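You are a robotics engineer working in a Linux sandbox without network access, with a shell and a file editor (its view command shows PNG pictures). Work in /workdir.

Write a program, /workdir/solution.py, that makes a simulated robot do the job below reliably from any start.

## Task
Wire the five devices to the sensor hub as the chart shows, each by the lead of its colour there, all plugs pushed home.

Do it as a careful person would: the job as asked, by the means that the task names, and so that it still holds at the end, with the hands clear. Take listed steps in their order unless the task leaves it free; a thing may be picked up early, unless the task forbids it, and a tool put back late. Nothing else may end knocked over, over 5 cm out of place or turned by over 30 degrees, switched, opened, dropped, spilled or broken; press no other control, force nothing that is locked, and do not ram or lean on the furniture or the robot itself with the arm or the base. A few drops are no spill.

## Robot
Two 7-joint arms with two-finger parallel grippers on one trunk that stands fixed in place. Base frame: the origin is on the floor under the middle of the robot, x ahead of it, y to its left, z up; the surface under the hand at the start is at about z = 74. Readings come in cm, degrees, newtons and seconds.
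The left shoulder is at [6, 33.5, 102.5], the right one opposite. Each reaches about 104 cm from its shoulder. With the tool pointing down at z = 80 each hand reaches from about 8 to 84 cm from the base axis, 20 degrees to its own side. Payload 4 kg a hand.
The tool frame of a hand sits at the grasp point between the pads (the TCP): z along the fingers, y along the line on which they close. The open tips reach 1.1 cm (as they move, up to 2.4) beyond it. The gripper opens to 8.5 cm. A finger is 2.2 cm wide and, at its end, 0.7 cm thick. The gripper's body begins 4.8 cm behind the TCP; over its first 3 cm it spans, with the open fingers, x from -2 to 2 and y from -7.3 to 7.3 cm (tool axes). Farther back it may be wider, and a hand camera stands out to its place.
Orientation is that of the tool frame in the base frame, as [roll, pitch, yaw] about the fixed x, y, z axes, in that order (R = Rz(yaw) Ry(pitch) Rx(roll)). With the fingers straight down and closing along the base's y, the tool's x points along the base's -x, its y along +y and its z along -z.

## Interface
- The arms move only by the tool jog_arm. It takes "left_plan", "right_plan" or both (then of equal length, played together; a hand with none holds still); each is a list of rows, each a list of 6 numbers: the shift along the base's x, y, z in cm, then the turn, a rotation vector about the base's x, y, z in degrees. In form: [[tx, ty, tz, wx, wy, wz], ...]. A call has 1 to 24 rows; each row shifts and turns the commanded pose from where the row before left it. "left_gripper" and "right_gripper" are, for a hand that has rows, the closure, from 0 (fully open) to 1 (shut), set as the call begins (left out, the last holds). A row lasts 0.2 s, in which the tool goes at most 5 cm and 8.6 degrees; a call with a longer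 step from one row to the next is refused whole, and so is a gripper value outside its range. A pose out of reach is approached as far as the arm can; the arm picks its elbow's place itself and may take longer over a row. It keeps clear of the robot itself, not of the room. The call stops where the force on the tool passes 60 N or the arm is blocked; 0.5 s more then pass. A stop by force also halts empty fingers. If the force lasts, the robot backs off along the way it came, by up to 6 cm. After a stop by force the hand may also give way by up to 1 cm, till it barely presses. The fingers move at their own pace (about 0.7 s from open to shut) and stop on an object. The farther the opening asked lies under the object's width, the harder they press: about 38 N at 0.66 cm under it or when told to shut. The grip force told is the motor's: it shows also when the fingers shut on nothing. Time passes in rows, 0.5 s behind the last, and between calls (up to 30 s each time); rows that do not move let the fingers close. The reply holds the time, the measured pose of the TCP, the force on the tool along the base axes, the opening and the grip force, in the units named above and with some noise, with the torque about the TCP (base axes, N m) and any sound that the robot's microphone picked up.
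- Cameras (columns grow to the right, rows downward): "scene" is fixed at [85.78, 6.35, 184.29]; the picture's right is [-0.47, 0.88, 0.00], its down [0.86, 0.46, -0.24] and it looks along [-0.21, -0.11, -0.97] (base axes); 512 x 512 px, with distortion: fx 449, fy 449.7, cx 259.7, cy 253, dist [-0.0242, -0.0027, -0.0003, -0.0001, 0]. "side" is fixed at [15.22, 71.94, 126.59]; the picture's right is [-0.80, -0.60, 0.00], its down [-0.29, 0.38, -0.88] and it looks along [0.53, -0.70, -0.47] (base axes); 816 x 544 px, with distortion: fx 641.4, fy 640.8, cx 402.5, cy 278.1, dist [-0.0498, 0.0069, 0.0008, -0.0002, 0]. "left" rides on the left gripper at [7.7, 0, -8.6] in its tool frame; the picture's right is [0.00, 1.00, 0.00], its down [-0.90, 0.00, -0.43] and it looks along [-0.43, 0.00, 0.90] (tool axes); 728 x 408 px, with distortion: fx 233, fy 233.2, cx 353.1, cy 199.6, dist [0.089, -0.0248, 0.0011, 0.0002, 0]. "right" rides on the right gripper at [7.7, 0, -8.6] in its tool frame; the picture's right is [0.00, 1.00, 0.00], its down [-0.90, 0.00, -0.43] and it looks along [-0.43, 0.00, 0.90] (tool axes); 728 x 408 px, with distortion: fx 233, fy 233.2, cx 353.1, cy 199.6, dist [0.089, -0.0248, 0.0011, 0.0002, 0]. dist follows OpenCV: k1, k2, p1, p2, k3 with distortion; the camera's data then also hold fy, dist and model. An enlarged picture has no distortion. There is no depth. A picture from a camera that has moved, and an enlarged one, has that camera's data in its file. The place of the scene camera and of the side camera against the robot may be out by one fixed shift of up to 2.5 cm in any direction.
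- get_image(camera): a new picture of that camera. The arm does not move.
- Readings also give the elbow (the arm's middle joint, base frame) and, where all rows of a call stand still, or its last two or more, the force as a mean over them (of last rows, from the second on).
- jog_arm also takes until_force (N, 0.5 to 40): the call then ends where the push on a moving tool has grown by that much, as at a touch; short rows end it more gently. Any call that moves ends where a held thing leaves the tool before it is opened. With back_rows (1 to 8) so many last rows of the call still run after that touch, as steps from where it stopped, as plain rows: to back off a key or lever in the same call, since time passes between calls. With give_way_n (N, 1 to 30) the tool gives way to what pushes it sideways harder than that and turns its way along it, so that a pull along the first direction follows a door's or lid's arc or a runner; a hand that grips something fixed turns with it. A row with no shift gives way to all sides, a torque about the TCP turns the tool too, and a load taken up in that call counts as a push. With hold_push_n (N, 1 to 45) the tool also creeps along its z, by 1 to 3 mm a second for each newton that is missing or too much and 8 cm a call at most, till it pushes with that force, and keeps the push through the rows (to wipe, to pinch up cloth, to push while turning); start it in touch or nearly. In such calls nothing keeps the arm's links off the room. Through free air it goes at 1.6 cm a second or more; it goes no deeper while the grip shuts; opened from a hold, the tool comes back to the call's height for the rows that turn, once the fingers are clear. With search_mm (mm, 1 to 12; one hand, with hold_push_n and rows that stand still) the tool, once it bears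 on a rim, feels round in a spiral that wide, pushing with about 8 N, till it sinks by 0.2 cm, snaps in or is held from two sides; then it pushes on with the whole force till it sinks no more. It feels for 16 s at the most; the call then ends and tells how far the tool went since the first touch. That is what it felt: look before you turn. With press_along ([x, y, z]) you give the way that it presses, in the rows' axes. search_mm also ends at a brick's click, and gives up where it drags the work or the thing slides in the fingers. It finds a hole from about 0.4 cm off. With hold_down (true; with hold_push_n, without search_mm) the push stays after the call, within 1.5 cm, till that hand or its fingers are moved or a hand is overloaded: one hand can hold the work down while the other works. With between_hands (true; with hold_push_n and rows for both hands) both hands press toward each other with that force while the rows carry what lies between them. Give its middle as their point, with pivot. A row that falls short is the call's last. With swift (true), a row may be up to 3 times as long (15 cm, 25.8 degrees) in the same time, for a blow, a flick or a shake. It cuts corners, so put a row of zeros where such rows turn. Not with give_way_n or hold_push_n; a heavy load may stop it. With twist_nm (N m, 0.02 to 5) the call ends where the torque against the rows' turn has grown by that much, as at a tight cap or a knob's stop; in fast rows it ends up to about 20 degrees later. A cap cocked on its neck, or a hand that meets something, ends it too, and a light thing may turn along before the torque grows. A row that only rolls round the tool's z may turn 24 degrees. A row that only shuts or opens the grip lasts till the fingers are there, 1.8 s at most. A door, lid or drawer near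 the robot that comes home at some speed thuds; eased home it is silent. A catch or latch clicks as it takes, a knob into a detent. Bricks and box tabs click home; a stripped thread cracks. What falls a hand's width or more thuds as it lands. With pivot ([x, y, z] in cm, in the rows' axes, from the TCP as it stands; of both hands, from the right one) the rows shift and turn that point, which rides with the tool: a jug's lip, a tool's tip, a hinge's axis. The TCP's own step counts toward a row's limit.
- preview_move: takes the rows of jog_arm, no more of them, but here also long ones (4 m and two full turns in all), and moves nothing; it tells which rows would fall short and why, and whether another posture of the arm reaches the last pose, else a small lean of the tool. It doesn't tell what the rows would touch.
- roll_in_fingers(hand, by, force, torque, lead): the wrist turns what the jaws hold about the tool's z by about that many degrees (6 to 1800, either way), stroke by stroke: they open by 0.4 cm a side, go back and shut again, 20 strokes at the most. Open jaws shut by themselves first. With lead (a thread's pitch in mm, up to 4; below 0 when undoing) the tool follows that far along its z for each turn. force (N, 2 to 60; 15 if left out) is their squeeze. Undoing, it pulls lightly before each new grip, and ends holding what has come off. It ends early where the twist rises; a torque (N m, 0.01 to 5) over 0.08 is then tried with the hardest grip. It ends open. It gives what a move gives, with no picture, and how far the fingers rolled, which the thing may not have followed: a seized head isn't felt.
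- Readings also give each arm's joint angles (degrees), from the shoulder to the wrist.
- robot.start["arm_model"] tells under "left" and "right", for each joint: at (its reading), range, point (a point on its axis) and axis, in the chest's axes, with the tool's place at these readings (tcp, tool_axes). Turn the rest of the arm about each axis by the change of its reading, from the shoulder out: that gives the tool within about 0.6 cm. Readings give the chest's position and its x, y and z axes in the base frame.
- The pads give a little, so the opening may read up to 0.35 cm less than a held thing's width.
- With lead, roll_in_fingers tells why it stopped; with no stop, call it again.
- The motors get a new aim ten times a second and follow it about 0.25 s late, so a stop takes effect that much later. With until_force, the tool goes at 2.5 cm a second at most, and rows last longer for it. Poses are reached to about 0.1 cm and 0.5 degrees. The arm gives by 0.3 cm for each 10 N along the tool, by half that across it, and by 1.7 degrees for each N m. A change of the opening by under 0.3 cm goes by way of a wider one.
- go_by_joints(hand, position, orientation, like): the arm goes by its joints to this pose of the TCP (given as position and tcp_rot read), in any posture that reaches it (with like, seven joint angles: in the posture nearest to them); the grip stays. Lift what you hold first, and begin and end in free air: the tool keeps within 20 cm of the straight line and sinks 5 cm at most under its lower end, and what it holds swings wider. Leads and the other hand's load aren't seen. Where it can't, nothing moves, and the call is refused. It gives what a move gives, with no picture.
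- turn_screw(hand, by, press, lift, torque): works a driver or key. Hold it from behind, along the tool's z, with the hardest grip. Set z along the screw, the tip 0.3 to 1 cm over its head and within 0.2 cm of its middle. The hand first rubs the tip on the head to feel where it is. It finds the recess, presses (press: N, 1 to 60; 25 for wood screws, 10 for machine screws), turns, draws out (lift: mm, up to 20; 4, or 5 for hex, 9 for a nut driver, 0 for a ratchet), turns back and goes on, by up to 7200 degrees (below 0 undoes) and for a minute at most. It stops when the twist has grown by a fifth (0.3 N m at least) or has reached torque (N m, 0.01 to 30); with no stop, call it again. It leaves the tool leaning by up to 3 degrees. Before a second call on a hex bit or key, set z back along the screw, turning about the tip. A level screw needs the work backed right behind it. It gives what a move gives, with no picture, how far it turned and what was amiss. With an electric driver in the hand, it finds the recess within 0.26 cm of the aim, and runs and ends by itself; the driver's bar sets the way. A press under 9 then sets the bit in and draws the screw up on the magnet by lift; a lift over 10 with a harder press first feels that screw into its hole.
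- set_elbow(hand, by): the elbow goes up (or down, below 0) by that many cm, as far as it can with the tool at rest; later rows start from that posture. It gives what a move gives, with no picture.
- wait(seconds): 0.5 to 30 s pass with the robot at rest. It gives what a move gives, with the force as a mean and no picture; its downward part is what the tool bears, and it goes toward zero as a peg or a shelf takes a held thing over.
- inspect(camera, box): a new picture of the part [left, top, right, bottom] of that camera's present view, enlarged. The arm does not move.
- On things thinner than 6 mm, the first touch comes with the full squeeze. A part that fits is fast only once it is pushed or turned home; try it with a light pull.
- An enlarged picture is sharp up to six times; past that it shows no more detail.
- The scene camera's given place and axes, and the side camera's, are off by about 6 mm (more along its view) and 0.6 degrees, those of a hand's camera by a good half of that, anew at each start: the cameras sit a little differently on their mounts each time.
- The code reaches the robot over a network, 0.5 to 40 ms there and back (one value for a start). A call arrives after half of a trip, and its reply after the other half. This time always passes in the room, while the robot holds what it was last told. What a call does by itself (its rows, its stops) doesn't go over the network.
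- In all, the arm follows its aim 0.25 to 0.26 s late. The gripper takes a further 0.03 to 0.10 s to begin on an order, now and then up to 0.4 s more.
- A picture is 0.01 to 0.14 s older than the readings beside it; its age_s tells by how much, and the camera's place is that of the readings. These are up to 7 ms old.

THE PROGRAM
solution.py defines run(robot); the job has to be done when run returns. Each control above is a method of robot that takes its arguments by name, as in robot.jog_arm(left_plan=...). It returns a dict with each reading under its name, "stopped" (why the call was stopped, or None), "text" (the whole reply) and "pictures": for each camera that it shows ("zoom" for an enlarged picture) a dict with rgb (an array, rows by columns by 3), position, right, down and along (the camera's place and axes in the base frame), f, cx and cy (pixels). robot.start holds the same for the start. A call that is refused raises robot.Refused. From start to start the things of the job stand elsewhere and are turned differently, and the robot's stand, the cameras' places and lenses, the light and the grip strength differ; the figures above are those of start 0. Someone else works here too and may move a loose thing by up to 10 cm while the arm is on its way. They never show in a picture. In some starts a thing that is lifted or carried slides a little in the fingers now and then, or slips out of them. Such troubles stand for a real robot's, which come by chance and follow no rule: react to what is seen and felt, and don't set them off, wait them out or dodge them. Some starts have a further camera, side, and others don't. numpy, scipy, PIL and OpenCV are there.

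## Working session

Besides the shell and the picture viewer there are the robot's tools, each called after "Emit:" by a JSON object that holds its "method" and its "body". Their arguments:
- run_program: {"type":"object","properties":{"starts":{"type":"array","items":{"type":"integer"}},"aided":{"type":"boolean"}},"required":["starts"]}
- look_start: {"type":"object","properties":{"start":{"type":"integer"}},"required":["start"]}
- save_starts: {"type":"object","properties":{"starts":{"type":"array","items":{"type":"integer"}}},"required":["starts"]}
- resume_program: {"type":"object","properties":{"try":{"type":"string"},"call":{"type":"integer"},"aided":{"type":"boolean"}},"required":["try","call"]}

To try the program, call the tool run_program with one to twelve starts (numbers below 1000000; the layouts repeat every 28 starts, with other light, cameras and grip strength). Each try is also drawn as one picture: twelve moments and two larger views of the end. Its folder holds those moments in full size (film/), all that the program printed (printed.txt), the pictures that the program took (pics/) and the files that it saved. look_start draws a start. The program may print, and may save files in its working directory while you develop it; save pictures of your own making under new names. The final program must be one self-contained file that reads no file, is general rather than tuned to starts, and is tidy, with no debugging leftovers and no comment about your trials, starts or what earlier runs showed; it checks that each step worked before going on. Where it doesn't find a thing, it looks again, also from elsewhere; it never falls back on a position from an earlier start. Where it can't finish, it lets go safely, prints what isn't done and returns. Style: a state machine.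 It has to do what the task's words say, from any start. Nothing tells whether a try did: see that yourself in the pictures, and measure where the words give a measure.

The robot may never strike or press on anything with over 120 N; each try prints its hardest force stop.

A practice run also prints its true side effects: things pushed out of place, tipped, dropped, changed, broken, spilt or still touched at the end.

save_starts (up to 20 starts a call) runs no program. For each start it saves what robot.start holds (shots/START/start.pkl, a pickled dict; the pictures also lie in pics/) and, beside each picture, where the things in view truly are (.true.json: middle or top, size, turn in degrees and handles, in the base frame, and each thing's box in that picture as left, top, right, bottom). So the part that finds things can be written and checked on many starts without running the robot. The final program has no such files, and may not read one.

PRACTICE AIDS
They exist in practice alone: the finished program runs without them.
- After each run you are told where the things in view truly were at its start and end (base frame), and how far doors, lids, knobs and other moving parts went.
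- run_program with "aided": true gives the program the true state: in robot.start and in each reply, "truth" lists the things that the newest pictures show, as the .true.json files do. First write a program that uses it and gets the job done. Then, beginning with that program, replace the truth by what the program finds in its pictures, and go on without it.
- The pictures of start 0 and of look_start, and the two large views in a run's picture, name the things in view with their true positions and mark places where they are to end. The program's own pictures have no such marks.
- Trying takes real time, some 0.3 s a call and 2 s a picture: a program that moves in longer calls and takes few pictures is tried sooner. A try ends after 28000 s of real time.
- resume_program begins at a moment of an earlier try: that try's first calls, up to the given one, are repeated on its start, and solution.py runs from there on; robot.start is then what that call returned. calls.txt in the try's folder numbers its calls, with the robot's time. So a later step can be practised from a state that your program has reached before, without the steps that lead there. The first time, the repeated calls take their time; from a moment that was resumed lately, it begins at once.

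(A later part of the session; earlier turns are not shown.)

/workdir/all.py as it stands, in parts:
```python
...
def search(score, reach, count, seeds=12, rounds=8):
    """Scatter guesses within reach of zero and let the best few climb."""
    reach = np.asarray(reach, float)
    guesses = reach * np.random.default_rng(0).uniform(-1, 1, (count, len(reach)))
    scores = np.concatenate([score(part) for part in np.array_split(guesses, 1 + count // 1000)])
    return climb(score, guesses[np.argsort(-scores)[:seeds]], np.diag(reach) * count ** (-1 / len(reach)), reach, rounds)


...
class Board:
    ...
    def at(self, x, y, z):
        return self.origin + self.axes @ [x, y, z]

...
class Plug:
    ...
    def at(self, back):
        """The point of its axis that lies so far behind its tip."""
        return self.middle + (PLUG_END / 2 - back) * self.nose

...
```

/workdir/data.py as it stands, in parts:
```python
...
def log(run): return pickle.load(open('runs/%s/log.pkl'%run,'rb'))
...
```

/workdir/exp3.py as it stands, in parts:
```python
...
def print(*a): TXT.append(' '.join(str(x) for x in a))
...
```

Emit:
{"method": "run_program", "body": {"starts": [0,1,2,3,4,5,6,7,8,9,15,27], "aided": true}}

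```text
start 0: the program ran to its end; ended at 650 s after 383 calls; force stops 0; side effects: none; picture: runs/017_start0/film.png
truly, at the start (base frame, cm): grey lead middle [69.1, -31.7, 74.3]; grey plug middle [51.9, -34.2, 74.7], turned -159.0 degrees; grey plug middle [86.3, -29.2, 74.7], turned -156.0 degrees; black lead middle [76.6, -35.8, 74.3]; black plug middle [59.3, -37.5, 74.7], turned -161.0 degrees; black plug middle [93.9, -34.2, 74.7], turned -161.0 degrees; yellow lead middle [60.4, 30.2, 74.3]; yellow plug middle [43.1, 29.3, 74.7], turned -165.0 degrees; yellow plug middle [77.8, 31.1, 74.7], turned -155.0 degrees; green lead middle [64.9, -41.9, 74.3]; green plug middle [47.8, -45.4, 74.7], turned -155.0 degrees; green plug middle [81.9, -38.4, 74.7], turned -155.0 degrees; orange lead middle [71.2, 35.8, 74.3]; orange plug middle [53.9, 33.4, 74.7], turned -160.0 degrees; orange plug middle [88.4, 38.2, 74.7], turned -150.0 degrees; wiring chart middle [77.6, 4.8, 87.3], turned -90.0 degrees
truly, at the end (base frame, cm): grey lead middle [59.5, 7.8, 85.6]; grey plug middle [62.9, 17.4, 82.0], turned 69.0 degrees; grey plug middle [52.8, -2.4, 79.9], turned -11.0 degrees; black lead middle [60.8, 5.8, 84.0]; black plug middle [62.9, 7.5, 82.0], turned 54.0 degrees; black plug middle [52.8, 5.9, 79.9], turned -19.0 degrees; yellow lead middle [59.2, -10.4, 83.3]; yellow plug middle [52.9, -10.9, 79.8], turned -81.0 degrees; yellow plug middle [62.9, -2.5, 80.6], turned -40.0 degrees; green lead middle [60.1, -2.6, 85.2]; green plug middle [52.8, 1.7, 79.8], turned 79.0 degrees; green plug middle [62.9, -12.5, 81.2], turned 9.0 degrees; orange lead middle [61.0, -15.0, 84.4]; orange plug middle [62.8, -22.5, 81.0], turned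 -71.0 degrees; orange plug middle [53.0, -6.7, 80.0], turned 10.0 degrees; wiring chart middle [77.6, 4.8, 87.3], turned -90.0 degrees
45 56 pick: a move was stopped: stopped in row 8 (left hand): the held thing left the tool; the commanded pose is now the measured one
383 640 end: filled 10 setbacks 1

start 1: the program ran to its end; ended at 589 s after 345 calls; force stops 0; side effects: none; picture: runs/017_start1/film.png
truly, at the start (base frame, cm): grey lead middle [57.5, -36.5, 74.3]; grey plug middle [40.1, -36.3, 74.7], turned -169.0 degrees; grey plug middle [74.9, -36.8, 74.7], turned -166.0 degrees; black lead middle [55.6, -56.5, 74.3]; black plug middle [38.5, -60.1, 74.7], turned -155.0 degrees; black plug middle [72.6, -52.9, 74.7], turned -154.0 degrees; yellow lead middle [66.7, 23.7, 74.3]; yellow plug middle [49.4, 23.0, 74.7], turned -134.0 degrees; yellow plug middle [84.1, 24.5, 74.7], turned -125.0 degrees; green lead middle [71.4, -41.2, 74.3]; green plug middle [54.1, -42.9, 74.7], turned -161.0 degrees; green plug middle [88.8, -39.5, 74.7], turned -161.0 degrees; orange lead middle [70.4, 20.4, 74.5]; orange plug middle [56.3, 29.9, 74.8], turned -72.0 degrees; orange plug middle [86.9, 16.8, 74.7], turned -170.0 degrees; wiring chart middle [80.2, -11.1, 87.3], turned -86.0 degrees
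truly, at the end (base frame, cm): grey lead middle [54.4, 2.7, 85.6]; grey plug middle [57.8, 12.4, 82.1], turned 68.0 degrees; grey plug middle [47.9, -7.5, 79.8], turned 0.0 degrees; black lead middle [55.6, 1.1, 83.8]; black plug middle [57.8, 2.5, 82.0], turned 54.0 degrees; black plug middle [47.8, 0.9, 79.8], turned -2.0 degrees; yellow lead middle [54.0, -15.4, 83.5]; yellow plug middle [47.8, -15.9, 79.9], turned -101.0 degrees; yellow plug middle [57.8, -7.5, 80.6], turned -39.0 degrees; green lead middle [55.0, -7.5, 84.9]; green plug middle [47.9, -3.3, 79.8], turned 80.0 degrees; green plug middle [57.9, -17.5, 81.3], turned 21.0 degrees; orange lead middle [55.4, -19.9, 84.2]; orange plug middle [57.9, -27.5, 81.0], turned -71.0 degrees; orange plug middle [47.8, -11.7, 79.8], turned -14.0 degrees; wiring chart middle [80.2, -11.1, 87.3], turned -86.0 degrees
345 589 end: filled 10 setbacks 0

start 2: the program ran to its end; ended at 634 s after 367 calls; force stops 0; side effects: none; picture: runs/017_start2/film.png
truly, at the start (base frame, cm): grey lead middle [70.6, -22.8, 74.3]; grey plug middle [53.2, -22.2, 74.7], turned -170.0 degrees; grey plug middle [88.0, -23.4, 74.7], turned -167.0 degrees; black lead middle [75.2, -36.3, 74.3]; black plug middle [58.0, -38.8, 74.7], turned -158.0 degrees; black plug middle [92.4, -33.7, 74.7], turned -158.0 degrees; yellow lead middle [72.1, 34.8, 74.3]; yellow plug middle [54.7, 35.6, 74.7], turned -170.0 degrees; yellow plug middle [89.5, 34.0, 74.7], turned -161.0 degrees; green lead middle [71.7, -30.8, 74.3]; green plug middle [54.3, -31.6, 74.7], turned -164.0 degrees; green plug middle [89.1, -29.9, 74.7], turned -164.0 degrees; orange lead middle [66.9, 48.1, 74.3]; orange plug middle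 [49.5, 48.7, 74.7], turned -169.0 degrees; orange plug middle [84.3, 47.6, 74.7], turned -160.0 degrees; wiring chart middle [80.3, 8.5, 87.3], turned -97.0 degrees
truly, at the end (base frame, cm): grey lead middle [59.6, 17.7, 85.5]; grey plug middle [62.9, 27.4, 82.1], turned 67.0 degrees; grey plug middle [53.0, 7.5, 79.8], turned -8.0 degrees; black lead middle [60.7, 16.1, 83.8]; black plug middle [62.8, 17.5, 82.0], turned 54.0 degrees; black plug middle [52.9, 15.9, 79.8], turned -5.0 degrees; yellow lead middle [59.2, -0.4, 83.7]; yellow plug middle [52.8, -0.9, 79.8], turned -81.0 degrees; yellow plug middle [62.9, 7.5, 80.7], turned -38.0 degrees; green lead middle [60.0, 7.4, 85.4]; green plug middle [52.9, 11.7, 79.9], turned 78.0 degrees; green plug middle [62.9, -2.5, 81.3], turned 19.0 degrees; orange lead middle [60.4, -5.0, 84.3]; orange plug middle [62.8, -12.5, 81.1], turned -72.0 degrees; orange plug middle [52.8, 3.3, 79.8], turned -10.0 degrees; wiring chart middle [80.3, 8.5, 87.3], turned -97.0 degrees
367 634 end: filled 10 setbacks 0

start 3: the program ran to its end; ended at 744 s after 449 calls; force stops 0; side effects: none; picture: runs/017_start3/film.png
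truly, at the start (base frame, cm): grey lead middle [64.6, -34.2, 74.5]; grey plug middle [47.5, -31.3, 74.8], turned -23.0 degrees; grey plug middle [81.8, -33.5, 74.7], turned 163.0 degrees; black lead middle [64.5, -44.2, 74.3]; black plug middle [47.1, -45.8, 74.7], turned -161.0 degrees; black plug middle [81.8, -42.6, 74.7], turned -161.0 degrees; yellow lead middle [57.4, 28.1, 74.3]; yellow plug middle [40.2, 25.9, 74.7], turned -160.0 degrees; yellow plug middle [74.7, 30.4, 74.7], turned -151.0 degrees; green lead middle [57.3, -33.5, 74.3]; green plug middle [40.3, -36.7, 74.7], turned -157.0 degrees; green plug middle [74.1, -29.0, 74.7], turned -158.0 degrees; orange lead middle [74.8, 34.4, 74.3]; orange plug middle [57.8, 38.1, 74.7], turned -180.0 degrees; orange plug middle [91.8, 30.7, 74.7], turned -171.0 degrees; wiring chart middle [79.1, 3.1, 87.3], turned -79.0 degrees
truly, at the end (base frame, cm): grey lead middle [54.6, 8.0, 85.7]; grey plug middle [57.8, 17.4, 82.2], turned 128.0 degrees; grey plug middle [47.9, -2.4, 79.9], turned -54.0 degrees; black lead middle [55.9, 5.8, 83.7]; black plug middle [57.9, 7.4, 82.1], turned 55.0 degrees; black plug middle [47.9, 5.9, 79.8], turned -6.0 degrees; yellow lead middle [54.2, -10.5, 83.4]; yellow plug middle [47.8, -10.9, 79.9], turned -86.0 degrees; yellow plug middle [57.9, -2.5, 80.6], turned -38.0 degrees; green lead middle [55.1, -2.5, 85.5]; green plug middle [47.8, 1.7, 79.9], turned 79.0 degrees; green plug middle [57.9, -12.5, 81.3], turned 6.0 degrees; orange lead middle [47.4, -35.6, 74.8]; orange plug middle [45.1, -40.2, 74.8], turned -51.0 degrees; orange plug middle [62.1, -36.5, 75.0], turned 83.0 degrees; wiring chart middle [79.1, 3.1, 87.3], turned -79.0 degrees
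363 603 check: a plug of row 5 has come out
375 629 catch: the right hand fell short of its goal
382 641 catch: the right hand fell short of its goal
388 648 catch: the right hand fell short of its goal
394 654 catch: the right hand fell short of its goal
400 661 catch: the right hand fell short of its goal
406 667 catch: the right hand fell short of its goal
412 674 catch: the right hand fell short of its goal
418 681 catch: the right hand fell short of its goal
428 697 lay_down: the lead was put down
449 744 Not done: the lead of the chart's row 5, to port 4, is not home.
449 744 end: filled 8 setbacks 9

start 4: the program ran to its end; ended at 668 s after 377 calls; force stops 0; side effects: none; picture: runs/017_start4/film.png
truly, at the start (base frame, cm): grey lead middle [71.4, -18.8, 74.3]; grey plug middle [54.1, -20.4, 74.7], turned -170.0 degrees; grey plug middle [88.7, -16.9, 74.7], turned -153.0 degrees; black lead middle [82.0, -29.8, 74.3]; black plug middle [65.5, -35.5, 74.7], turned -147.0 degrees; black plug middle [98.4, -24.2, 74.7], turned -145.0 degrees; yellow lead middle [77.3, 36.9, 74.3]; yellow plug middle [59.9, 37.0, 74.7], turned -168.0 degrees; yellow plug middle [94.7, 36.7, 74.7], turned -159.0 degrees; green lead middle [67.5, -29.8, 74.3]; green plug middle [50.1, -29.7, 74.7], turned -169.0 degrees; green plug middle [84.9, -30.0, 74.8], turned 1.0 degrees; orange lead middle [75.4, 43.8, 74.3]; orange plug middle [58.0, 44.0, 74.7], turned -169.0 degrees; orange plug middle [92.8, 43.5, 74.7], turned -159.0 degrees
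truly, at the end (base frame, cm): grey lead middle [64.2, 17.6, 85.6]; grey plug middle [67.8, 27.4, 82.0], turned 68.0 degrees; grey plug middle [57.8, 7.4, 79.8], turned -2.0 degrees; black lead middle [65.8, 16.1, 83.7]; black plug middle [67.9, 17.5, 82.0], turned 55.0 degrees; black plug middle [57.9, 15.9, 79.9], turned -5.0 degrees; yellow lead middle [64.1, -0.5, 83.7]; yellow plug middle [57.8, -0.9, 79.8], turned -81.0 degrees; yellow plug middle [67.8, 7.5, 80.6], turned -39.0 degrees; green lead middle [65.1, 7.4, 85.2]; green plug middle [57.8, 11.7, 79.9], turned 81.0 degrees; green plug middle [67.9, -2.5, 81.3], turned 8.0 degrees; orange lead middle [65.2, -4.9, 84.4]; orange plug middle [67.8, -12.5, 81.1], turned -72.0 degrees; orange plug middle [57.8, 3.4, 79.8], turned -14.0 degrees; wiring chart middle [88.7, 9.0, 87.3], turned -81.0 degrees
102 167 hand_over: a move was stopped: stopped in row 15 (right hand): the arm was blocked (upper arm on something outside); the commanded pose is now the measured one
377 665 end: filled 10 setbacks 1

start 5: the program ran to its end; ended at 647 s after 368 calls; force stops 0; side effects: none; picture: runs/017_start5/film.png
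truly, at the start (base frame, cm): grey lead middle [72.9, -24.0, 74.3]; grey plug middle [55.8, -25.3, 74.7], turned 171.0 degrees; grey plug middle [90.0, -20.9, 74.7], turned -171.0 degrees; black lead middle [79.0, -35.6, 74.3]; black plug middle [62.0, -38.9, 74.7], turned -173.0 degrees; black plug middle [96.1, -31.8, 74.7], turned -155.0 degrees; yellow lead middle [74.1, 33.4, 74.5]; yellow plug middle [57.1, 34.5, 74.8], turned -24.0 degrees; yellow plug middle [91.3, 35.6, 74.7], turned 145.0 degrees; green lead middle [67.5, -28.9, 74.3]; green plug middle [50.9, -32.0, 74.7], turned 175.0 degrees; green plug middle [81.9, -19.7, 74.8], turned 46.0 degrees; orange lead middle [65.2, 31.6, 74.3]; orange plug middle [48.2, 28.0, 74.7], turned -176.0 degrees; orange plug middle [81.9, 36.1, 74.7], turned -134.0 degrees
truly, at the end (base frame, cm): grey lead middle [64.6, 12.7, 85.5]; grey plug middle [67.9, 22.4, 82.0], turned 68.0 degrees; grey plug middle [57.9, 2.5, 79.8], turned -8.0 degrees; black lead middle [66.0, 10.8, 83.8]; black plug middle [67.9, 12.6, 82.0], turned 53.0 degrees; black plug middle [57.9, 10.8, 79.8], turned -13.0 degrees; yellow lead middle [64.1, -5.5, 84.2]; yellow plug middle [57.8, -5.9, 79.8], turned -82.0 degrees; yellow plug middle [67.9, 2.5, 80.7], turned -37.0 degrees; green lead middle [64.9, 2.5, 84.9]; green plug middle [57.8, 6.7, 79.9], turned 80.0 degrees; green plug middle [67.8, -7.5, 81.3], turned 17.0 degrees; orange lead middle [65.5, -10.0, 84.2]; orange plug middle [67.9, -17.5, 81.0], turned -70.0 degrees; orange plug middle [57.9, -1.7, 79.9], turned -12.0 degrees; wiring chart middle [96.1, 8.3, 87.3], turned -88.0 degrees
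368 645 end: filled 10 setbacks 0

start 6: the program ran to its end; ended at 623 s after 358 calls; force stops 0; side effects: none; picture: runs/017_start6/film.png
truly, at the start (base frame, cm): grey lead middle [77.2, -22.8, 74.3]; grey plug middle [59.9, -25.2, 74.7], turned -157.0 degrees; grey plug middle [94.5, -20.8, 74.7], turned -161.0 degrees; black lead middle [83.2, -30.5, 74.3]; black plug middle [66.4, -35.2, 74.7], turned -151.0 degrees; black plug middle [99.9, -25.8, 74.7], turned -151.0 degrees; yellow lead middle [66.5, 34.4, 74.3]; yellow plug middle [49.1, 33.5, 74.7], turned -171.0 degrees; yellow plug middle [83.9, 34.8, 74.7], turned -173.0 degrees; green lead middle [65.0, -21.6, 74.3]; green plug middle [48.6, -27.3, 74.7], turned -149.0 degrees; green plug middle [81.6, -16.0, 74.7], turned -153.0 degrees; orange lead middle [80.3, 40.5, 74.3]; orange plug middle [63.0, 42.0, 74.7], turned -173.0 degrees; orange plug middle [97.7, 39.0, 74.7], turned -163.0 degrees
truly, at the end (base frame, cm): grey lead middle [64.6, 17.8, 85.6]; grey plug middle [67.9, 27.4, 82.1], turned 66.0 degrees; grey plug middle [57.9, 7.6, 79.9], turned -4.0 degrees; black lead middle [66.0, 15.8, 83.9]; black plug middle [67.8, 17.5, 82.1], turned 56.0 degrees; black plug middle [57.9, 15.9, 79.8], turned -20.0 degrees; yellow lead middle [64.2, -0.4, 83.7]; yellow plug middle [57.8, -0.9, 79.8], turned -81.0 degrees; yellow plug middle [67.9, 7.5, 80.6], turned -43.0 degrees; green lead middle [65.1, 7.4, 85.1]; green plug middle [57.9, 11.8, 79.9], turned 79.0 degrees; green plug middle [67.8, -2.5, 81.3], turned 7.0 degrees; orange lead middle [65.6, -4.8, 84.5]; orange plug middle [67.8, -12.5, 81.1], turned -71.0 degrees; orange plug middle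 [57.8, 3.3, 79.8], turned 4.0 degrees
358 612 end: filled 10 setbacks 0

start 7: the program ran to its end; ended at 621 s after 356 calls; force stops 0; side effects: none; picture: runs/017_start7/film.png
truly, at the start (base frame, cm): grey lead middle [63.7, -30.2, 74.3]; grey plug middle [46.3, -30.1, 74.7], turned -168.0 degrees; grey plug middle [81.1, -30.4, 74.7], turned -165.0 degrees; black lead middle [75.1, -38.1, 74.3]; black plug middle [58.7, -43.7, 74.7], turned -96.0 degrees; black plug middle [91.5, -32.5, 74.7], turned 138.0 degrees; yellow lead middle [67.3, 31.7, 74.3]; yellow plug middle [50.1, 33.9, 74.7], turned -175.0 degrees; yellow plug middle [84.6, 29.5, 74.7], turned -166.0 degrees; green lead middle [68.5, -36.7, 74.5]; green plug middle [51.1, -35.9, 74.7], turned -158.0 degrees; green plug middle [85.6, -39.2, 74.8], turned -14.0 degrees; orange lead middle [72.0, 43.9, 74.3]; orange plug middle [54.6, 42.6, 74.7], turned -163.0 degrees; orange plug middle [89.3, 45.2, 74.7], turned -154.0 degrees; wiring chart middle [90.4, -0.4, 87.3], turned -99.0 degrees
truly, at the end (base frame, cm): grey lead middle [59.5, 12.8, 85.6]; grey plug middle [62.8, 22.4, 82.1], turned 66.0 degrees; grey plug middle [52.9, 2.6, 79.9], turned 2.0 degrees; black lead middle [61.1, 10.7, 83.9]; black plug middle [62.9, 12.5, 82.0], turned 54.0 degrees; black plug middle [52.9, 11.0, 79.8], turned -22.0 degrees; yellow lead middle [59.2, -5.4, 83.6]; yellow plug middle [52.8, -5.9, 79.9], turned -80.0 degrees; yellow plug middle [62.9, 2.5, 80.6], turned -43.0 degrees; green lead middle [60.3, 2.4, 85.2]; green plug middle [52.9, 6.6, 79.8], turned 79.0 degrees; green plug middle [62.9, -7.5, 81.2], turned 6.0 degrees; orange lead middle [60.4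, -9.9, 84.3]; orange plug middle [62.8, -17.5, 81.0], turned -67.0 degrees; orange plug middle [52.8, -1.6, 79.9], turned -17.0 degrees; wiring chart middle [90.4, -0.4, 87.3], turned -99.0 degrees
356 618 end: filled 10 setbacks 0

start 8: the program ran to its end; ended at 629 s after 357 calls; force stops 0; side effects: none; picture: runs/017_start8/film.png
truly, at the start (base frame, cm): grey lead middle [58.7, -31.6, 74.3]; grey plug middle [41.3, -31.6, 74.7], turned -167.0 degrees; grey plug middle [76.1, -31.5, 74.7], turned -164.0 degrees; black lead middle [69.6, -41.6, 74.3]; black plug middle [52.2, -42.1, 74.7], turned -165.0 degrees; black plug middle [87.0, -41.1, 74.7], turned -165.0 degrees; yellow lead middle [66.6, 28.2, 74.3]; yellow plug middle [49.6, 24.7, 74.7], turned -90.0 degrees; yellow plug middle [83.6, 31.8, 74.7], turned -138.0 degrees; green lead middle [62.1, -37.5, 74.3]; green plug middle [44.8, -39.3, 74.7], turned -161.0 degrees; green plug middle [79.4, -35.8, 74.7], turned -161.0 degrees; orange lead middle [59.3, 34.9, 74.3]; orange plug middle [42.5, 30.5, 74.7], turned -153.0 degrees; orange plug middle [76.2, 39.3, 74.7], turned -144.0 degrees; wiring chart middle [80.7, 0.1, 87.3], turned -81.0 degrees
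truly, at the end (base frame, cm): grey lead middle [54.6, 7.7, 85.6]; grey plug middle [57.9, 17.5, 82.0], turned 69.0 degrees; grey plug middle [48.0, -2.5, 79.8], turned -9.0 degrees; black lead middle [55.7, 6.1, 83.9]; black plug middle [57.9, 7.5, 82.1], turned 55.0 degrees; black plug middle [47.8, 5.9, 79.8], turned -5.0 degrees; yellow lead middle [54.3, -10.4, 83.6]; yellow plug middle [47.9, -10.9, 79.9], turned -86.0 degrees; yellow plug middle [57.9, -2.5, 80.8], turned -34.0 degrees; green lead middle [55.1, -2.6, 85.3]; green plug middle [47.8, 1.7, 79.9], turned 79.0 degrees; green plug middle [57.9, -12.5, 81.3], turned 9.0 degrees; orange lead middle [55.8, -14.9, 84.3]; orange plug middle [57.9, -22.5, 81.0], turned -71.0 degrees; orange plug middle [47.8, -6.8, 79.9], turned 6.0 degrees; wiring chart middle [80.7, 0.1, 87.3], turned -81.0 degrees
357 629 end: filled 10 setbacks 0

start 9: the program ran to its end; ended at 597 s after 353 calls; force stops 0; side effects: none; picture: runs/017_start9/film.png
truly, at the start (base frame, cm): grey lead middle [65.4, -22.7, 74.3]; grey plug middle [48.2, -25.0, 74.7], turned -160.0 degrees; grey plug middle [82.7, -20.5, 74.7], turned -157.0 degrees; black lead middle [77.7, -34.2, 74.3]; black plug middle [60.3, -34.8, 74.7], turned -164.0 degrees; black plug middle [95.1, -33.6, 74.7], turned -164.0 degrees; yellow lead middle [70.9, 40.3, 74.3]; yellow plug middle [53.5, 40.0, 74.7], turned -167.0 degrees; yellow plug middle [88.3, 40.6, 74.7], turned -157.0 degrees; green lead middle [78.3, -29.0, 74.3]; green plug middle [60.9, -30.0, 74.7], turned -163.0 degrees; green plug middle [95.6, -28.0, 74.7], turned -163.0 degrees; orange lead middle [73.6, 44.8, 74.3]; orange plug middle [56.2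, 43.7, 74.7], turned -164.0 degrees; orange plug middle [90.9, 45.9, 74.7], turned -155.0 degrees
truly, at the end (base frame, cm): grey lead middle [64.4, 17.7, 85.6]; grey plug middle [67.8, 27.4, 82.1], turned 67.0 degrees; grey plug middle [57.9, 7.5, 79.8], turned -6.0 degrees; black lead middle [65.7, 16.0, 83.7]; black plug middle [67.9, 17.5, 82.0], turned 54.0 degrees; black plug middle [57.8, 15.9, 79.8], turned -8.0 degrees; yellow lead middle [64.2, -0.5, 83.4]; yellow plug middle [57.8, -0.9, 79.9], turned -81.0 degrees; yellow plug middle [67.8, 7.5, 80.7], turned -37.0 degrees; green lead middle [64.9, 7.4, 85.1]; green plug middle [57.8, 11.7, 79.8], turned 80.0 degrees; green plug middle [67.8, -2.5, 81.3], turned 18.0 degrees; orange lead middle [65.2, -5.0, 84.3]; orange plug middle [67.8, -12.5, 81.1], turned -71.0 degrees; orange plug middle [57.8, 3.3, 79.9], turned -19.0 degrees; wiring chart middle [95.8, 12.4, 87.3], turned -106.0 degrees
353 597 end: filled 10 setbacks 0

start 15: the program ran to its end; ended at 993 s after 725 calls; force stops 0; side effects: none; picture: runs/017_start15/film.png
truly, at the start (base frame, cm): grey lead middle [71.1, -13.4, 74.7]; grey plug middle [55.9, -6.8, 75.5], turned 97.0 degrees; grey plug middle [88.3, -13.9, 74.7], turned -166.0 degrees; black lead middle [62.6, -30.4, 74.3]; black plug middle [45.3, -32.2, 74.7], turned -161.0 degrees; black plug middle [79.9, -28.6, 74.7], turned -161.0 degrees; yellow lead middle [61.2, 42.4, 74.3]; yellow plug middle [44.4, 37.9, 74.7], turned -153.0 degrees; yellow plug middle [78.1, 46.9, 74.7], turned -143.0 degrees; green lead middle [64.9, -17.1, 74.3]; green plug middle [48.3, -22.4, 74.7], turned -157.0 degrees; green plug middle [81.5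, -12.0, 74.7], turned -158.0 degrees; orange lead middle [78.9, 49.4, 74.3]; orange plug middle [61.9, 53.0, 74.7], turned -179.0 degrees; orange plug middle [96.0, 45.9, 74.7], turned -170.0 degrees
truly, at the end (base frame, cm): grey lead middle [59.6, 22.8, 85.5]; grey plug middle [62.9, 32.4, 82.0], turned 69.0 degrees; grey plug middle [52.9, 12.6, 79.8], turned -4.0 degrees; black lead middle [60.7, 20.9, 83.9]; black plug middle [62.9, 22.5, 82.1], turned 54.0 degrees; black plug middle [52.8, 20.8, 80.0], turned -7.0 degrees; yellow lead middle [59.2, 4.6, 83.8]; yellow plug middle [52.8, 4.1, 79.9], turned -82.0 degrees; yellow plug middle [62.9, 12.5, 80.6], turned -39.0 degrees; green lead middle [59.9, 12.4, 85.0]; green plug middle [52.8, 16.7, 79.8], turned 77.0 degrees; green plug middle [62.8, 2.5, 81.2], turned 18.0 degrees; orange lead middle [60.4, 0.0, 84.2]; orange plug middle [62.9, -7.5, 81.0], turned -71.0 degrees; orange plug middle [52.8, 8.3, 79.8], turned -18.0 degrees; wiring chart middle [88.9, 16.9, 87.3], turned -99.0 degrees
269 405 seek: no plug of the lead was found within reach
318 453 seek: no plug of the lead was found within reach
367 501 seek: no plug of the lead was found within reach
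416 551 seek: no plug of the lead was found within reach
465 599 seek: no plug of the lead was found within reach
514 646 seek: no plug of the lead was found within reach
563 694 seek: no plug of the lead was found within reach
725 992 check: a plug of row 4 snapped in but is hidden
725 992 end: filled 10 setbacks 7

start 27: the program ran to its end; ended at 669 s after 388 calls; force stops 0; side effects: none; picture: runs/017_start27/film.png
truly, at the start (base frame, cm): grey lead middle [53.6, -16.9, 74.4]; grey plug middle [36.3, -16.0, 74.7], turned -108.0 degrees; grey plug middle [70.6, -19.2, 74.8], turned -14.0 degrees; black lead middle [55.2, -30.4, 74.3]; black plug middle [37.8, -31.3, 74.7], turned -164.0 degrees; black plug middle [72.6, -29.6, 74.7], turned -164.0 degrees; yellow lead middle [54.3, 44.9, 74.3]; yellow plug middle [36.9, 45.1, 74.7], turned -169.0 degrees; yellow plug middle [71.7, 44.6, 74.7], turned -159.0 degrees; green lead middle [64.2, -16.8, 74.4]; green plug middle [46.9, -14.7, 74.8], turned -4.0 degrees; green plug middle [81.4, -19.2, 74.7], turned -118.0 degrees; orange lead middle [64.0, 49.4, 74.3]; orange plug middle [46.7, 47.3, 74.7], turned -161.0 degrees; orange plug middle [81.3, 51.5, 74.7], turned -151.0 degrees; wiring chart middle [75.6, 9.3, 87.3], turned -82.0 degrees
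truly, at the end (base frame, cm): grey lead middle [49.4, 22.5, 85.5]; grey plug middle [52.8, 32.4, 82.1], turned 7.0 degrees; grey plug middle [42.8, 12.5, 79.9], turned 49.0 degrees; black lead middle [50.6, 21.0, 83.8]; black plug middle [52.8, 22.5, 82.0], turned 55.0 degrees; black plug middle [42.8, 20.8, 79.9], turned -7.0 degrees; yellow lead middle [49.2, 4.6, 83.6]; yellow plug middle [42.8, 4.1, 79.8], turned -81.0 degrees; yellow plug middle [52.8, 12.5, 80.6], turned -37.0 degrees; green lead middle [49.2, 12.1, 84.0]; green plug middle [42.8, 16.7, 79.8], turned 79.0 degrees; green plug middle [52.9, 2.5, 81.2], turned 65.0 degrees; orange lead middle [50.7, 0.0, 84.2]; orange plug middle [52.9, -7.5, 81.0], turned -70.0 degrees; orange plug middle [43.0, 8.3, 79.8], turned -2.0 degrees; wiring chart middle [75.6, 9.3, 87.3], turned -82.0 degrees
249 419 hand_over: a move was stopped: stopped in row 11 (right hand): the arm was blocked; the commanded pose is now the measured one
388 669 end: filled 10 setbacks 1
```

```bash
cd /workdir; cp solution.py sol_017.py; grep -n "" runs/017_start3/log.txt | sed -n '/^[0-9]*:3[23][0-9] /,$p' | cut -d: -f2- | cut -c1-230 | sed -n '8,85p'
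```

```text
    depth 1.33
326 jog 541.5 plug_in:975>release:1154 R [57.08, -22.78, 83.5] op 2.63 q [-31, 49, -56, 126, 127, 34, 79] ey -50 F [-1, 0, 0] 
327 jog 542.9 plug_in:977 R [53.45, -23.93, 87.23] op 2.63 q [-36, 39, -58, 130, 120, 27, 81] ey -49 F [0, 1, -1] 
328 set 543.9 plug_in:978 R [53.47, -23.94, 87.23] op 2.63 q [-38, 43, -64, 130, 117, 32, 86] ey -51 F [0, 1, 0] 
329 jog 545.6 plug_in:978 R [50.84, -25.14, 98.2] op 2.63 q [-60, 30, -86, 126, 70, 28, 127] ey -51 F [-1, 0, 0] 
330 jog 547.4 plug_in:980 R [51.66, -32.17, 102.28] op 2.63 q [-45, 34, -78, 93, 42, 74, 132] ey -50 F [0, -1, 0] 
331 jog 548.5 plug_in:970>hover:1209 L [45.93, -6.49, 96.06] op 1.70 q [15, 51, -78, 101, 87, 80, 76] ey 26 F [1, -1, 0] 
332 jog 550.8 plug_in:971>insert:1219 L [47.07, -6.37, 85.67] op 1.70 q [17, 60, -70, 106, 99, 76, 66] ey 23 F [0, -1, 1] 
  333 fit plug_in:971>insert:1220 l orange score 0.69 col orange at [47.76 -6.48 83.6 ] nose [-0.  0. -1.] moved [ 0.01  0.11 -0.02] err [0.06 0.02 0.  ] cpu 1.1
    held tip [2.21 0.   4.39] nose [0.57 0.   0.82]
334 jog 553.1 plug_in:971>insert:1219 L [47.14, -6.63, 83.76] op 1.70 q [18, 62, -68, 106, 102, 75, 64] ey 22 F [0, 0, -1] 
  335 fit plug_in:971>insert:1220 l orange score 0.66 col orange at [47.82 -6.75 81.74] nose [ 0. -0. -1.] moved [-0.01  0.    0.05] err [ 0.12 -0.05  0.04] cpu 1.1
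    held tip [2.17 0.   4.36] nose [ 0.57 -0.    0.82]
336 jog 555.2 plug_in:971>insert:1225 L [47.17, -6.53, 83.35] op 1.70 q [18, 62, -68, 107, 102, 75, 64] ey 22 F [-1, 1, 0] 
337 jog 568.0 plug_in:971>insert:1227 L [47.36, -6.59, 82.02] op 1.70 q [19, 63, -65, 107, 103, 73, 62] ey 22 F [1, 0, -1] stopped in row 6 (left hand): it sank and bears again, or is held from heard: snap
    depth 1.00
338 jog 568.9 plug_in:975>release:1154 L [47.35, -6.58, 82.01] op 2.57 q [19, 63, -65, 107, 103, 73, 62] ey 22 F [0, 0, 1] 
339 jog 570.2 plug_in:977 L [44.0, -5.81, 87.02] op 2.57 q [19, 56, -70, 110, 96, 76, 62] ey 23 F [-1, 0, 0] 
340 jog 571.4 plug_in:978 L [42.9, -5.67, 95.77] op 2.57 q [16, 48, -78, 105, 85, 79, 71] ey 26 F [1, 0, 0] 
341 jog 573.4 check:1023 L [46.61, 17.35, 98.01] op 8.51 q [-34, 54, -105, 112, 69, 78, 120] ey 53 F [0, 0, 0] R [46.57, -22.5, 98.25] op 8.53 q [-50, 36, -91, 114, 51, 55, 143] ey -52 F [-1, 0, 0] 
  342 fit check:1027>sight:1066 l yellow score 0.58 col yellow at [58.06 -2.64 80.5 ] nose [-0. -0. -1.] moved [ 0.18 -0.17 -0.06] err [ 0.16 -0.14 -0.1 ] cpu 1.0
  343 fit check:1027>sight:1066 r yellow score 0.63 col yellow at [ 47.75 -10.98  80.02] nose [ 0.06  0.04 -1.  ] moved [-0.12 -0.13  0.27] err [-0.05 -0.08  0.12] cpu 1.0
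  344 fit check:1027>sight:1066 r green score 0.40 col green at [ 58.14 -12.47  80.94] nose [-0.03 -0.1  -0.99] moved [ 0.28 -0.   -0.21] err [ 0.24  0.03 -0.36] cpu 1.1
  346 fit check:1027>sight:1066 l green score 0.61 col green at [47.89  1.79 80.02] nose [ 0.05 -0.07 -1.  ] moved [-0.    0.03  0.27] err [0.09 0.09 0.12] cpu 1.1
  347 fit check:1027>sight:1066 l black score 0.54 col black at [57.85  7.52 82.28] nose [-0.06  0.06 -1.  ] moved [-0.05 -0.02  0.33] err [-0.05  0.12  0.18] cpu 1.2
  348 fit check:1027>sight:1066 l black score 0.51 col black at [47.81  6.12 80.23] nose [ 0.04 -0.03 -1.  ] moved [-0.09  0.17  0.48] err [-0.09  0.22  0.43] cpu 1.1
  350 fit check:1027>sight:1066 l grey score 0.51 col grey at [57.7  17.5  82.33] nose [-0.08  0.06 -1.  ] moved [-0.22 -0.03  0.38] err [-0.1   0.1   0.13] cpu 1.0
  351 fit check:1027>sight:1066 l grey score 0.54 col grey at [47.85 -2.21 80.06] nose [-0.03  0.08 -1.  ] moved [-0.03  0.23  0.3 ] err [-0.05  0.19  0.16] cpu 1.0
  352 fit check:1027>sight:1066 r orange score 0.59 col orange at [ 57.81 -22.49  80.99] nose [ 0.04  0.   -1.  ] moved [-0.03 -0.02  0.04] err [-0.09  0.01 -0.01] cpu 1.0
  353 fit check:1027>sight:1066 r orange score 0.60 col orange at [47.81 -6.85 80.18] nose [ 0.01  0.05 -1.  ] moved [-0.06 -0.2   0.43] err [-0.09 -0.15  0.28] cpu 1.0
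354 jog 586.0 check:1023 L [53.9, 10.69, 99.24] op 8.51 q [-14, 46, -86, 107, 84, 76, 85] ey 41 F [1, 0, -1] R [54.03, -15.43, 99.25] op 8.53 q [-9, 20, -49, 112, 61, 40, 101] ey -36 F [0, 0, 0] 
  355 fit check:1027>sight:1066 r green score 0.37 col green at [ 58.03 -12.43  82.24] nose [-0.05 -0.05 -1.  ] moved [0.17 0.04 1.09] err [0.13 0.07 0.94] cpu 1.2
357 go_ 599.4 check:1023 R [51.85, -29.44, 99.22] op 8.53 q [-42, 22, -43, 103, -9, 48, -116] ey -44 F [0, 0, 0] 
358 set 600.9 check:1023 L [53.88, 10.68, 99.19] op 8.51 q [-13, 56, -96, 107, 90, 89, 83] ey 42 F [0, 1, 0] 
359 jog 603.1 check:1023 L [52.12, 24.57, 99.53] op 8.51 q [-41, 78, -124, 103, 75, 95, 166] ey 61 F [1, 0, 1] R [51.82, -29.48, 99.24] op 8.53 q [-43, 22, -43, 103, -9, 48, -116] ey -44 F [0, 0, 0] 
  360 fit check:1027>sight:1066 r green score 0.47 col green at [ 57.78 -12.69  81.33] nose [ 0.03  0.06 -1.  ] moved [-0.08 -0.22  0.18] err [-0.12 -0.19  0.03] cpu 1.0
  361 fit check:1027>sight:1066 l black score 0.56 col black at [47.95  6.18 80.14] nose [ 0.01 -0.03 -1.  ] moved [0.05 0.23 0.39] err [0.05 0.28 0.34] cpu 1.2
  362 fit check:1027>sight:1066 r orange score 0.39 col orange at [47.95 -6.41 80.13] nose [-0.01  0.09 -1.  ] moved [0.08 0.24 0.38] err [0.05 0.29 0.23] cpu 1.0
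!!! check: a plug of row 5 has come out
364 jog 609.4 unplug:987>rest:1157 L [50.09, 27.47, 101.99] op 8.51 q [-34, 56, -100, 85, 56, 102, 98] ey 54 F [0, 1, -1] 
365 set 610.7 unplug:989 R [51.82, -29.5, 99.24] op 8.53 q [-49, 25, -54, 102, -1, 48, -124] ey -47 F [-1, 0, 0] 
366 jog 612.4 unplug:989 R [52.88, -24.25, 98.55] op 3.04 q [-26, 11, -35, 121, -3, 16, -165] ey -37 F [0, 0, 0] 
367 jog 613.8 unplug:990>approach:1204 R [53.79, -23.91, 87.83] op 3.04 q [-13, 26, -23, 128, -10, -6, -155] ey -37 F [0, 0, 0] 
  368 fit unplug:991>sight:1066 r orange score 0.61 col orange at [ 57.69 -22.53  81.05] nose [ 0.03  0.02 -1.  ] moved [-0.15 -0.07  0.09] err [-0.21 -0.03  0.05] cpu 1.1
369 jog 616.7 unplug:994>approach:1204 R [57.25, -22.74, 83.27] op 3.04 q [-7, 35, -19, 124, -12, -12, -153] ey -36 F [0, 0, 0] 
370 jog 617.6 unplug:995>close:1146 R [57.25, -22.75, 83.28] op 1.46 q [-7, 35, -19, 124, -12, -12, -153] ey -36 F [0, 0, 0] 
371 jog 619.7 unplug:997 R [57.3, -22.71, 87.33] op 1.46 q [-6, 29, -18, 122, -14, -4, -152] ey -36 F [0, 0, 0]  heard: pop
372 jog 620.7 catch:938>rest:1157 L [49.95, 27.54, 102.18] op 8.51 q [-35, 56, -100, 85, 56, 101, 98] ey 54 F [0, 0, -1] 
373 jog 624.5 catch:939 R [57.39, -22.78, 110.24] op 1.52 q [3, 6, -5, 101, -9, 38, -162] ey -33 F [-1, -3, 9]  heard: pop
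374 jog 628.5 catch:940 R [55.17, -17.67, 112.79] op 1.52 q [52, 52, 114, 75, -75, 117, -175] ey -7 F [-1, 0, 0] 
375 jog 629.2 catch:940 R [55.17, -17.76, 112.79] op 1.52 q [52, 52, 114, 75, -75, 117, -175] ey -7 F [0, 0, -1] 
!!! catch: the right hand fell short of its goal
376 wai 630.3 recover:1042 
377 jog 631.4 recover:1049 L [49.94, 27.66, 107.1] op 8.51 q [-35, 48, -96, 78, 49, 102, 105] ey 52 F [1, 0, 0] 
378 jog 632.3 recover:1050 L [49.94, 27.66, 107.06] op 8.51 q [-35, 48, -96, 78, 49, 102, 105] ey 52 F [0, 0, 0] 
379 jog 633.5 catch:938>rest:1157 L [49.91, 27.48, 102.35] op 8.51 q [-36, 51, -94, 85, 51, 96, 102] ey 53 F [0, 0, 0] 
380 jog 634.8 catch:939 R [55.1, -17.77, 112.77] op 1.52 q [52, 52, 114, 75, -75, 117, -175] ey -7 F [1, 0, 0] 
381 jog 639.5 catch:940 R [53.05, -11.99, 116.27] op 1.49 q [7, 42, -27, 30, -2, 118, -152] ey -30 F [0, 0, 0] 
382 jog 640.9 catch:940 R [52.6, -10.88, 117.22] op 1.49 q [-2, 47, -51, 29, 5, 118, -147] ey -35 F [0, 0, 0] 
!!! catch: the right hand fell short of its goal
383 wai 641.9 recover:1042 
384 jog 643.0 recover:1049 L [49.85, 27.34, 107.46] op 8.51 q [-34, 48, -96, 78, 49, 102, 104] ey 51 F [0, -1, 0] 
385 jog 644.0 recover:1050 L [49.85, 27.35, 107.43] op 8.51 q [-34, 48, -96, 78, 49, 102, 104] ey 51 F [-1, 0, 1] 
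386 jog 645.1 catch:938>rest:1157 L [49.93, 27.77, 102.24] op 8.51 q [-36, 51, -94, 85, 52, 96, 102] ey 53 F [1, 0, 0] 
387 jog 646.4 catch:939 R [52.59, -10.87, 117.22] op 1.49 q [-2, 47, -51, 29, 5, 118, -147] ey -34 F [0, 0, 0] 
388 jog 647.5 catch:940 R [52.46, -10.82, 117.26] op 1.49 q [-2, 46, -52, 30, 4, 117, -145] ey -34 F [0, 0, 0] 
!!! catch: the right hand fell short of its goal
389 wai 648.5 recover:1042 
390 jog 649.6 recover:1049 L [49.84, 27.71, 107.28] op 8.51 q [-35, 48, -95, 78, 49, 102, 105] ey 51 F [0, 0, 0] 
391 jog 650.5 recover:1050 L [49.85, 27.7, 107.24] op 8.51 q [-35, 48, -95, 78, 49, 102, 105] ey 51 F [0, 0, 0] 
392 jog 651.7 catch:938>rest:1157 L [49.94, 27.64, 102.1] op 8.51 q [-36, 51, -94, 85, 51, 96, 102] ey 53 F [0, 1, 0] 
393 jog 653.0 catch:939 R [52.46, -10.8, 117.27] op 1.49 q [-2, 46, -52, 30, 4, 117, -145] ey -35 F [0, -1, -1] 
394 jog 654.2 catch:940 R [52.34, -10.63, 117.62] op 1.49 q [-3, 47, -58, 30, 9, 117, -143] ey -35 F [0, 0, 0] 
!!! catch: the right hand fell short of its goal
395 wai 655.2 recover:1042 
396 jog 656.4 recover:1049 L [50.07, 27.39, 107.13] op 8.51 q [-34, 48, -95, 78, 49, 102, 105] ey 51 F [-1, 0, 0] 
397 jog 657.3 recover:1050 L [50.07, 27.4, 107.09] op 8.51 q [-34, 48, -95, 78, 49, 102, 105] ey 51 F [1, 0, 0] 
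398 jog 658.4 catch:938>rest:1157 L [49.95, 27.6, 102.15] op 8.51 q [-36, 51, -94, 86, 52, 96, 102] ey 53 F [0, 1, 0] 
```

```bash
cd /workdir; cat > t_ins.py <<'E'
import sys,re,glob
from data import *
NAMES=['grey','black','yellow','green','orange']
for d in sorted(glob.glob('runs/%s_start*'%sys.argv[1]),key=lambda d:int(d.split('start')[1])):
    L=open(d+'/log.txt').read().splitlines(); G=pickle.load(open(d+'/log.pkl','rb')); out=[]; t0=0
    for i,l in enumerate(L):
        if 'sank' in l or 'heard: snap' in l or ('insert' in l and 'stopped' in l):
            n=int(l.split()[0]); t=float(l.split()[2]); prev=[x for x in L[:i] if re.match(r'\d+ jog',x)][-1]; dep=L[i+1].split()[-1] if 'depth' in L[i+1] else '?'
            fit=[x for x in L[:i] if ' fit ' in x][-1]; col=fit.split()[4]; at=np.array([float(v) for v in re.search(r'at \[(.*?)\]',fit).group(1).split()])
            zs=[t_['centre'][2] for g in G if g['n']>n for t_ in g['truth'] or [] if t_['name']==col+' plug' and np.linalg.norm(np.array(t_['centre'][:2])-at[:2])<1]
            out.append('%s%s d%s %.0fs z%s'%(col[:3],'' if 'snap' in l else '(NO SNAP)',dep,t-float(prev.split()[2]),'%.2f±%.2f'%(np.mean(zs),np.std(zs)) if zs else '-'))
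    print(d.split('_')[1],' | '.join(out))
E
python t_ins.py 017
```

```text
start0 yel(NO SNAP) d0.79 3s z80.60±0.00 | yel d1.18 2s z80.60±0.00 | yel(NO SNAP) d0.85 6s z79.80±0.00 | yel d1.27 2s z79.80±0.00 | gre d1.36 9s z81.20±0.00 | gre d1.18 15s z79.80±0.00 | bla d1.12 9s z82.00±0.00 | bla d1.24 13s z79.90±0.00 | gre(NO SNAP) d0.99 7s z82.00±0.00 | gre d1.17 2s z82.00±0.00 | gre d1.33 10s z79.84±0.05 | ora d1.31 11s z81.00±0.00 | ora d1.08 10s z80.00±0.00
start1 yel(NO SNAP) d0.94 5s z80.60±0.00 | yel d1.35 2s z80.60±0.00 | yel d1.15 8s z79.90±0.00 | gre d1.17 7s z81.30±0.00 | gre d1.25 11s z79.80±0.00 | bla(NO SNAP) d0.90 3s z82.00±0.00 | bla d1.29 2s z82.00±0.00 | bla d1.30 12s z79.80±0.00 | gre(NO SNAP) d0.77 6s z82.10±0.00 | gre d1.16 2s z82.10±0.00 | gre d1.29 6s z79.80±0.00 | ora d1.23 10s z81.00±0.00 | ora d1.25 9s z79.80±0.00
start2 yel d1.20 9s z80.70±0.00 | yel d1.40 10s z79.80±0.00 | gre d1.43 5s z81.30±0.00 | gre d1.19 12s z79.90±0.00 | bla d1.27 7s z82.00±0.00 | bla(NO SNAP) d0.98 3s z79.80±0.00 | bla d1.47 2s z79.80±0.00 | gre d1.14 9s z82.10±0.00 | gre d1.44 12s z79.80±0.00 | ora d1.34 10s z81.10±0.00 | ora d1.26 11s z79.80±0.00
start3 yel(NO SNAP) d0.76 5s z80.60±0.00 | yel d1.18 2s z80.60±0.00 | yel d1.22 10s z79.90±0.00 | gre d1.37 11s z81.30±0.00 | gre d1.02 8s z79.90±0.00 | bla(NO SNAP) d0.77 9s z82.10±0.00 | bla d1.18 2s z82.10±0.00 | bla(NO SNAP) d0.93 6s z79.80±0.00 | bla d1.37 2s z79.80±0.00 | gre d0.95 10s z82.20±0.00 | gre d1.20 6s z79.90±0.00 | ora(NO SNAP) d1.07 3s z81.00±0.00 | ora d1.33 2s z81.00±0.00 | ora d1.00 13s z79.90±0.00
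start4 yel(NO SNAP) d0.90 4s z80.60±0.00 | yel d1.29 2s z80.60±0.00 | yel d1.30 10s z79.80±0.00 | gre d1.25 11s z81.30±0.00 | gre d1.16 7s z79.90±0.00 | bla d1.28 9s z82.00±0.00 | bla d1.22 11s z79.90±0.00 | gre d1.22 11s z82.00±0.00 | gre d1.27 11s z79.80±0.00 | ora d1.23 12s z81.10±0.00 | ora d1.32 12s z79.80±0.00
start5 yel d1.07 9s z80.70±0.00 | yel d1.23 9s z79.80±0.00 | gre d1.16 8s z81.30±0.00 | gre d1.14 10s z79.90±0.00 | bla d1.15 10s z82.00±0.00 | bla(NO SNAP) d1.13 12s z79.80±0.00 | bla d1.33 2s z79.80±0.00 | gre d1.11 11s z82.00±0.00 | gre d1.29 13s z79.80±0.00 | ora(NO SNAP) d0.80 3s z81.00±0.00 | ora d1.24 2s z81.00±0.00 | ora d1.08 10s z79.90±0.00
start6 yel d1.28 10s z80.60±0.00 | yel d1.39 10s z79.80±0.00 | gre(NO SNAP) d0.90 5s z81.30±0.00 | gre d1.46 2s z81.30±0.00 | gre d1.21 11s z79.90±0.00 | bla d1.18 10s z82.10±0.00 | bla d1.42 11s z79.80±0.00 | gre d1.20 11s z82.10±0.00 | gre d1.29 9s z79.90±0.00 | ora d1.29 14s z81.10±0.00 | ora d1.45 16s z79.80±0.00
start7 yel(NO SNAP) d0.88 4s z80.60±0.00 | yel d1.29 2s z80.60±0.00 | yel d1.34 14s z79.90±0.00 | gre d1.50 10s z81.20±0.00 | gre d1.14 10s z79.83±0.04 | bla d1.21 10s z82.00±0.00 | bla(NO SNAP) d0.83 9s z79.80±0.00 | bla d1.24 2s z79.80±0.00 | gre d1.14 8s z82.10±0.00 | gre d1.22 11s z79.90±0.00 | ora d1.30 7s z81.00±0.00 | ora d1.07 10s z79.90±0.00
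start8 yel d1.16 12s z80.80±0.00 | yel d1.25 11s z79.90±0.00 | gre d1.39 11s z81.30±0.00 | gre d1.14 12s z79.90±0.00 | bla d1.11 3s z82.10±0.00 | bla d1.35 7s z79.80±0.00 | gre d1.16 6s z82.00±0.00 | gre d1.45 11s z79.80±0.00 | ora d1.29 8s z81.00±0.00 | ora d1.23 18s z79.90±0.00
start9 yel d1.25 10s z80.70±0.00 | yel d1.31 12s z79.90±0.00 | gre(NO SNAP) d1.16 11s z81.30±0.00 | gre d1.41 2s z81.30±0.00 | gre d1.30 4s z79.80±0.00 | bla d1.27 11s z82.00±0.00 | bla d1.41 10s z79.80±0.00 | gre d1.17 8s z82.10±0.00 | gre(NO SNAP) d0.95 4s z79.80±0.00 | gre d1.38 2s z79.80±0.00 | ora d1.32 9s z81.10±0.00 | ora d1.15 11s z79.90±0.00
start15 yel d1.22 11s z80.60±0.00 | yel d1.22 8s z79.90±0.00 | gre(NO SNAP) d1.04 4s z81.20±0.00 | gre d1.44 2s z81.20±0.00 | gre d1.20 9s z79.80±0.00 | bla d1.05 7s z82.10±0.00 | bla d1.19 12s z80.00±0.00 | gre d1.17 9s z82.00±0.00 | gre d1.29 10s z79.80±0.00 | ora d1.27 9s z81.00±0.00 | ora d1.20 11s z79.80±0.00
start27 yel d1.22 4s z80.60±0.00 | yel d1.38 8s z79.80±0.00 | gre d1.43 11s z81.20±0.00 | gre d1.28 5s z79.80±0.00 | bla(NO SNAP) d0.83 3s z82.00±0.00 | bla d1.23 2s z82.00±0.00 | bla(NO SNAP) d1.27 11s z79.90±0.00 | bla d1.40 2s z79.90±0.00 | gre d1.10 7s z82.10±0.00 | gre d1.34 9s z79.90±0.00 | ora d1.41 7s z81.00±0.00 | ora d1.24 10s z79.80±0.00
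```

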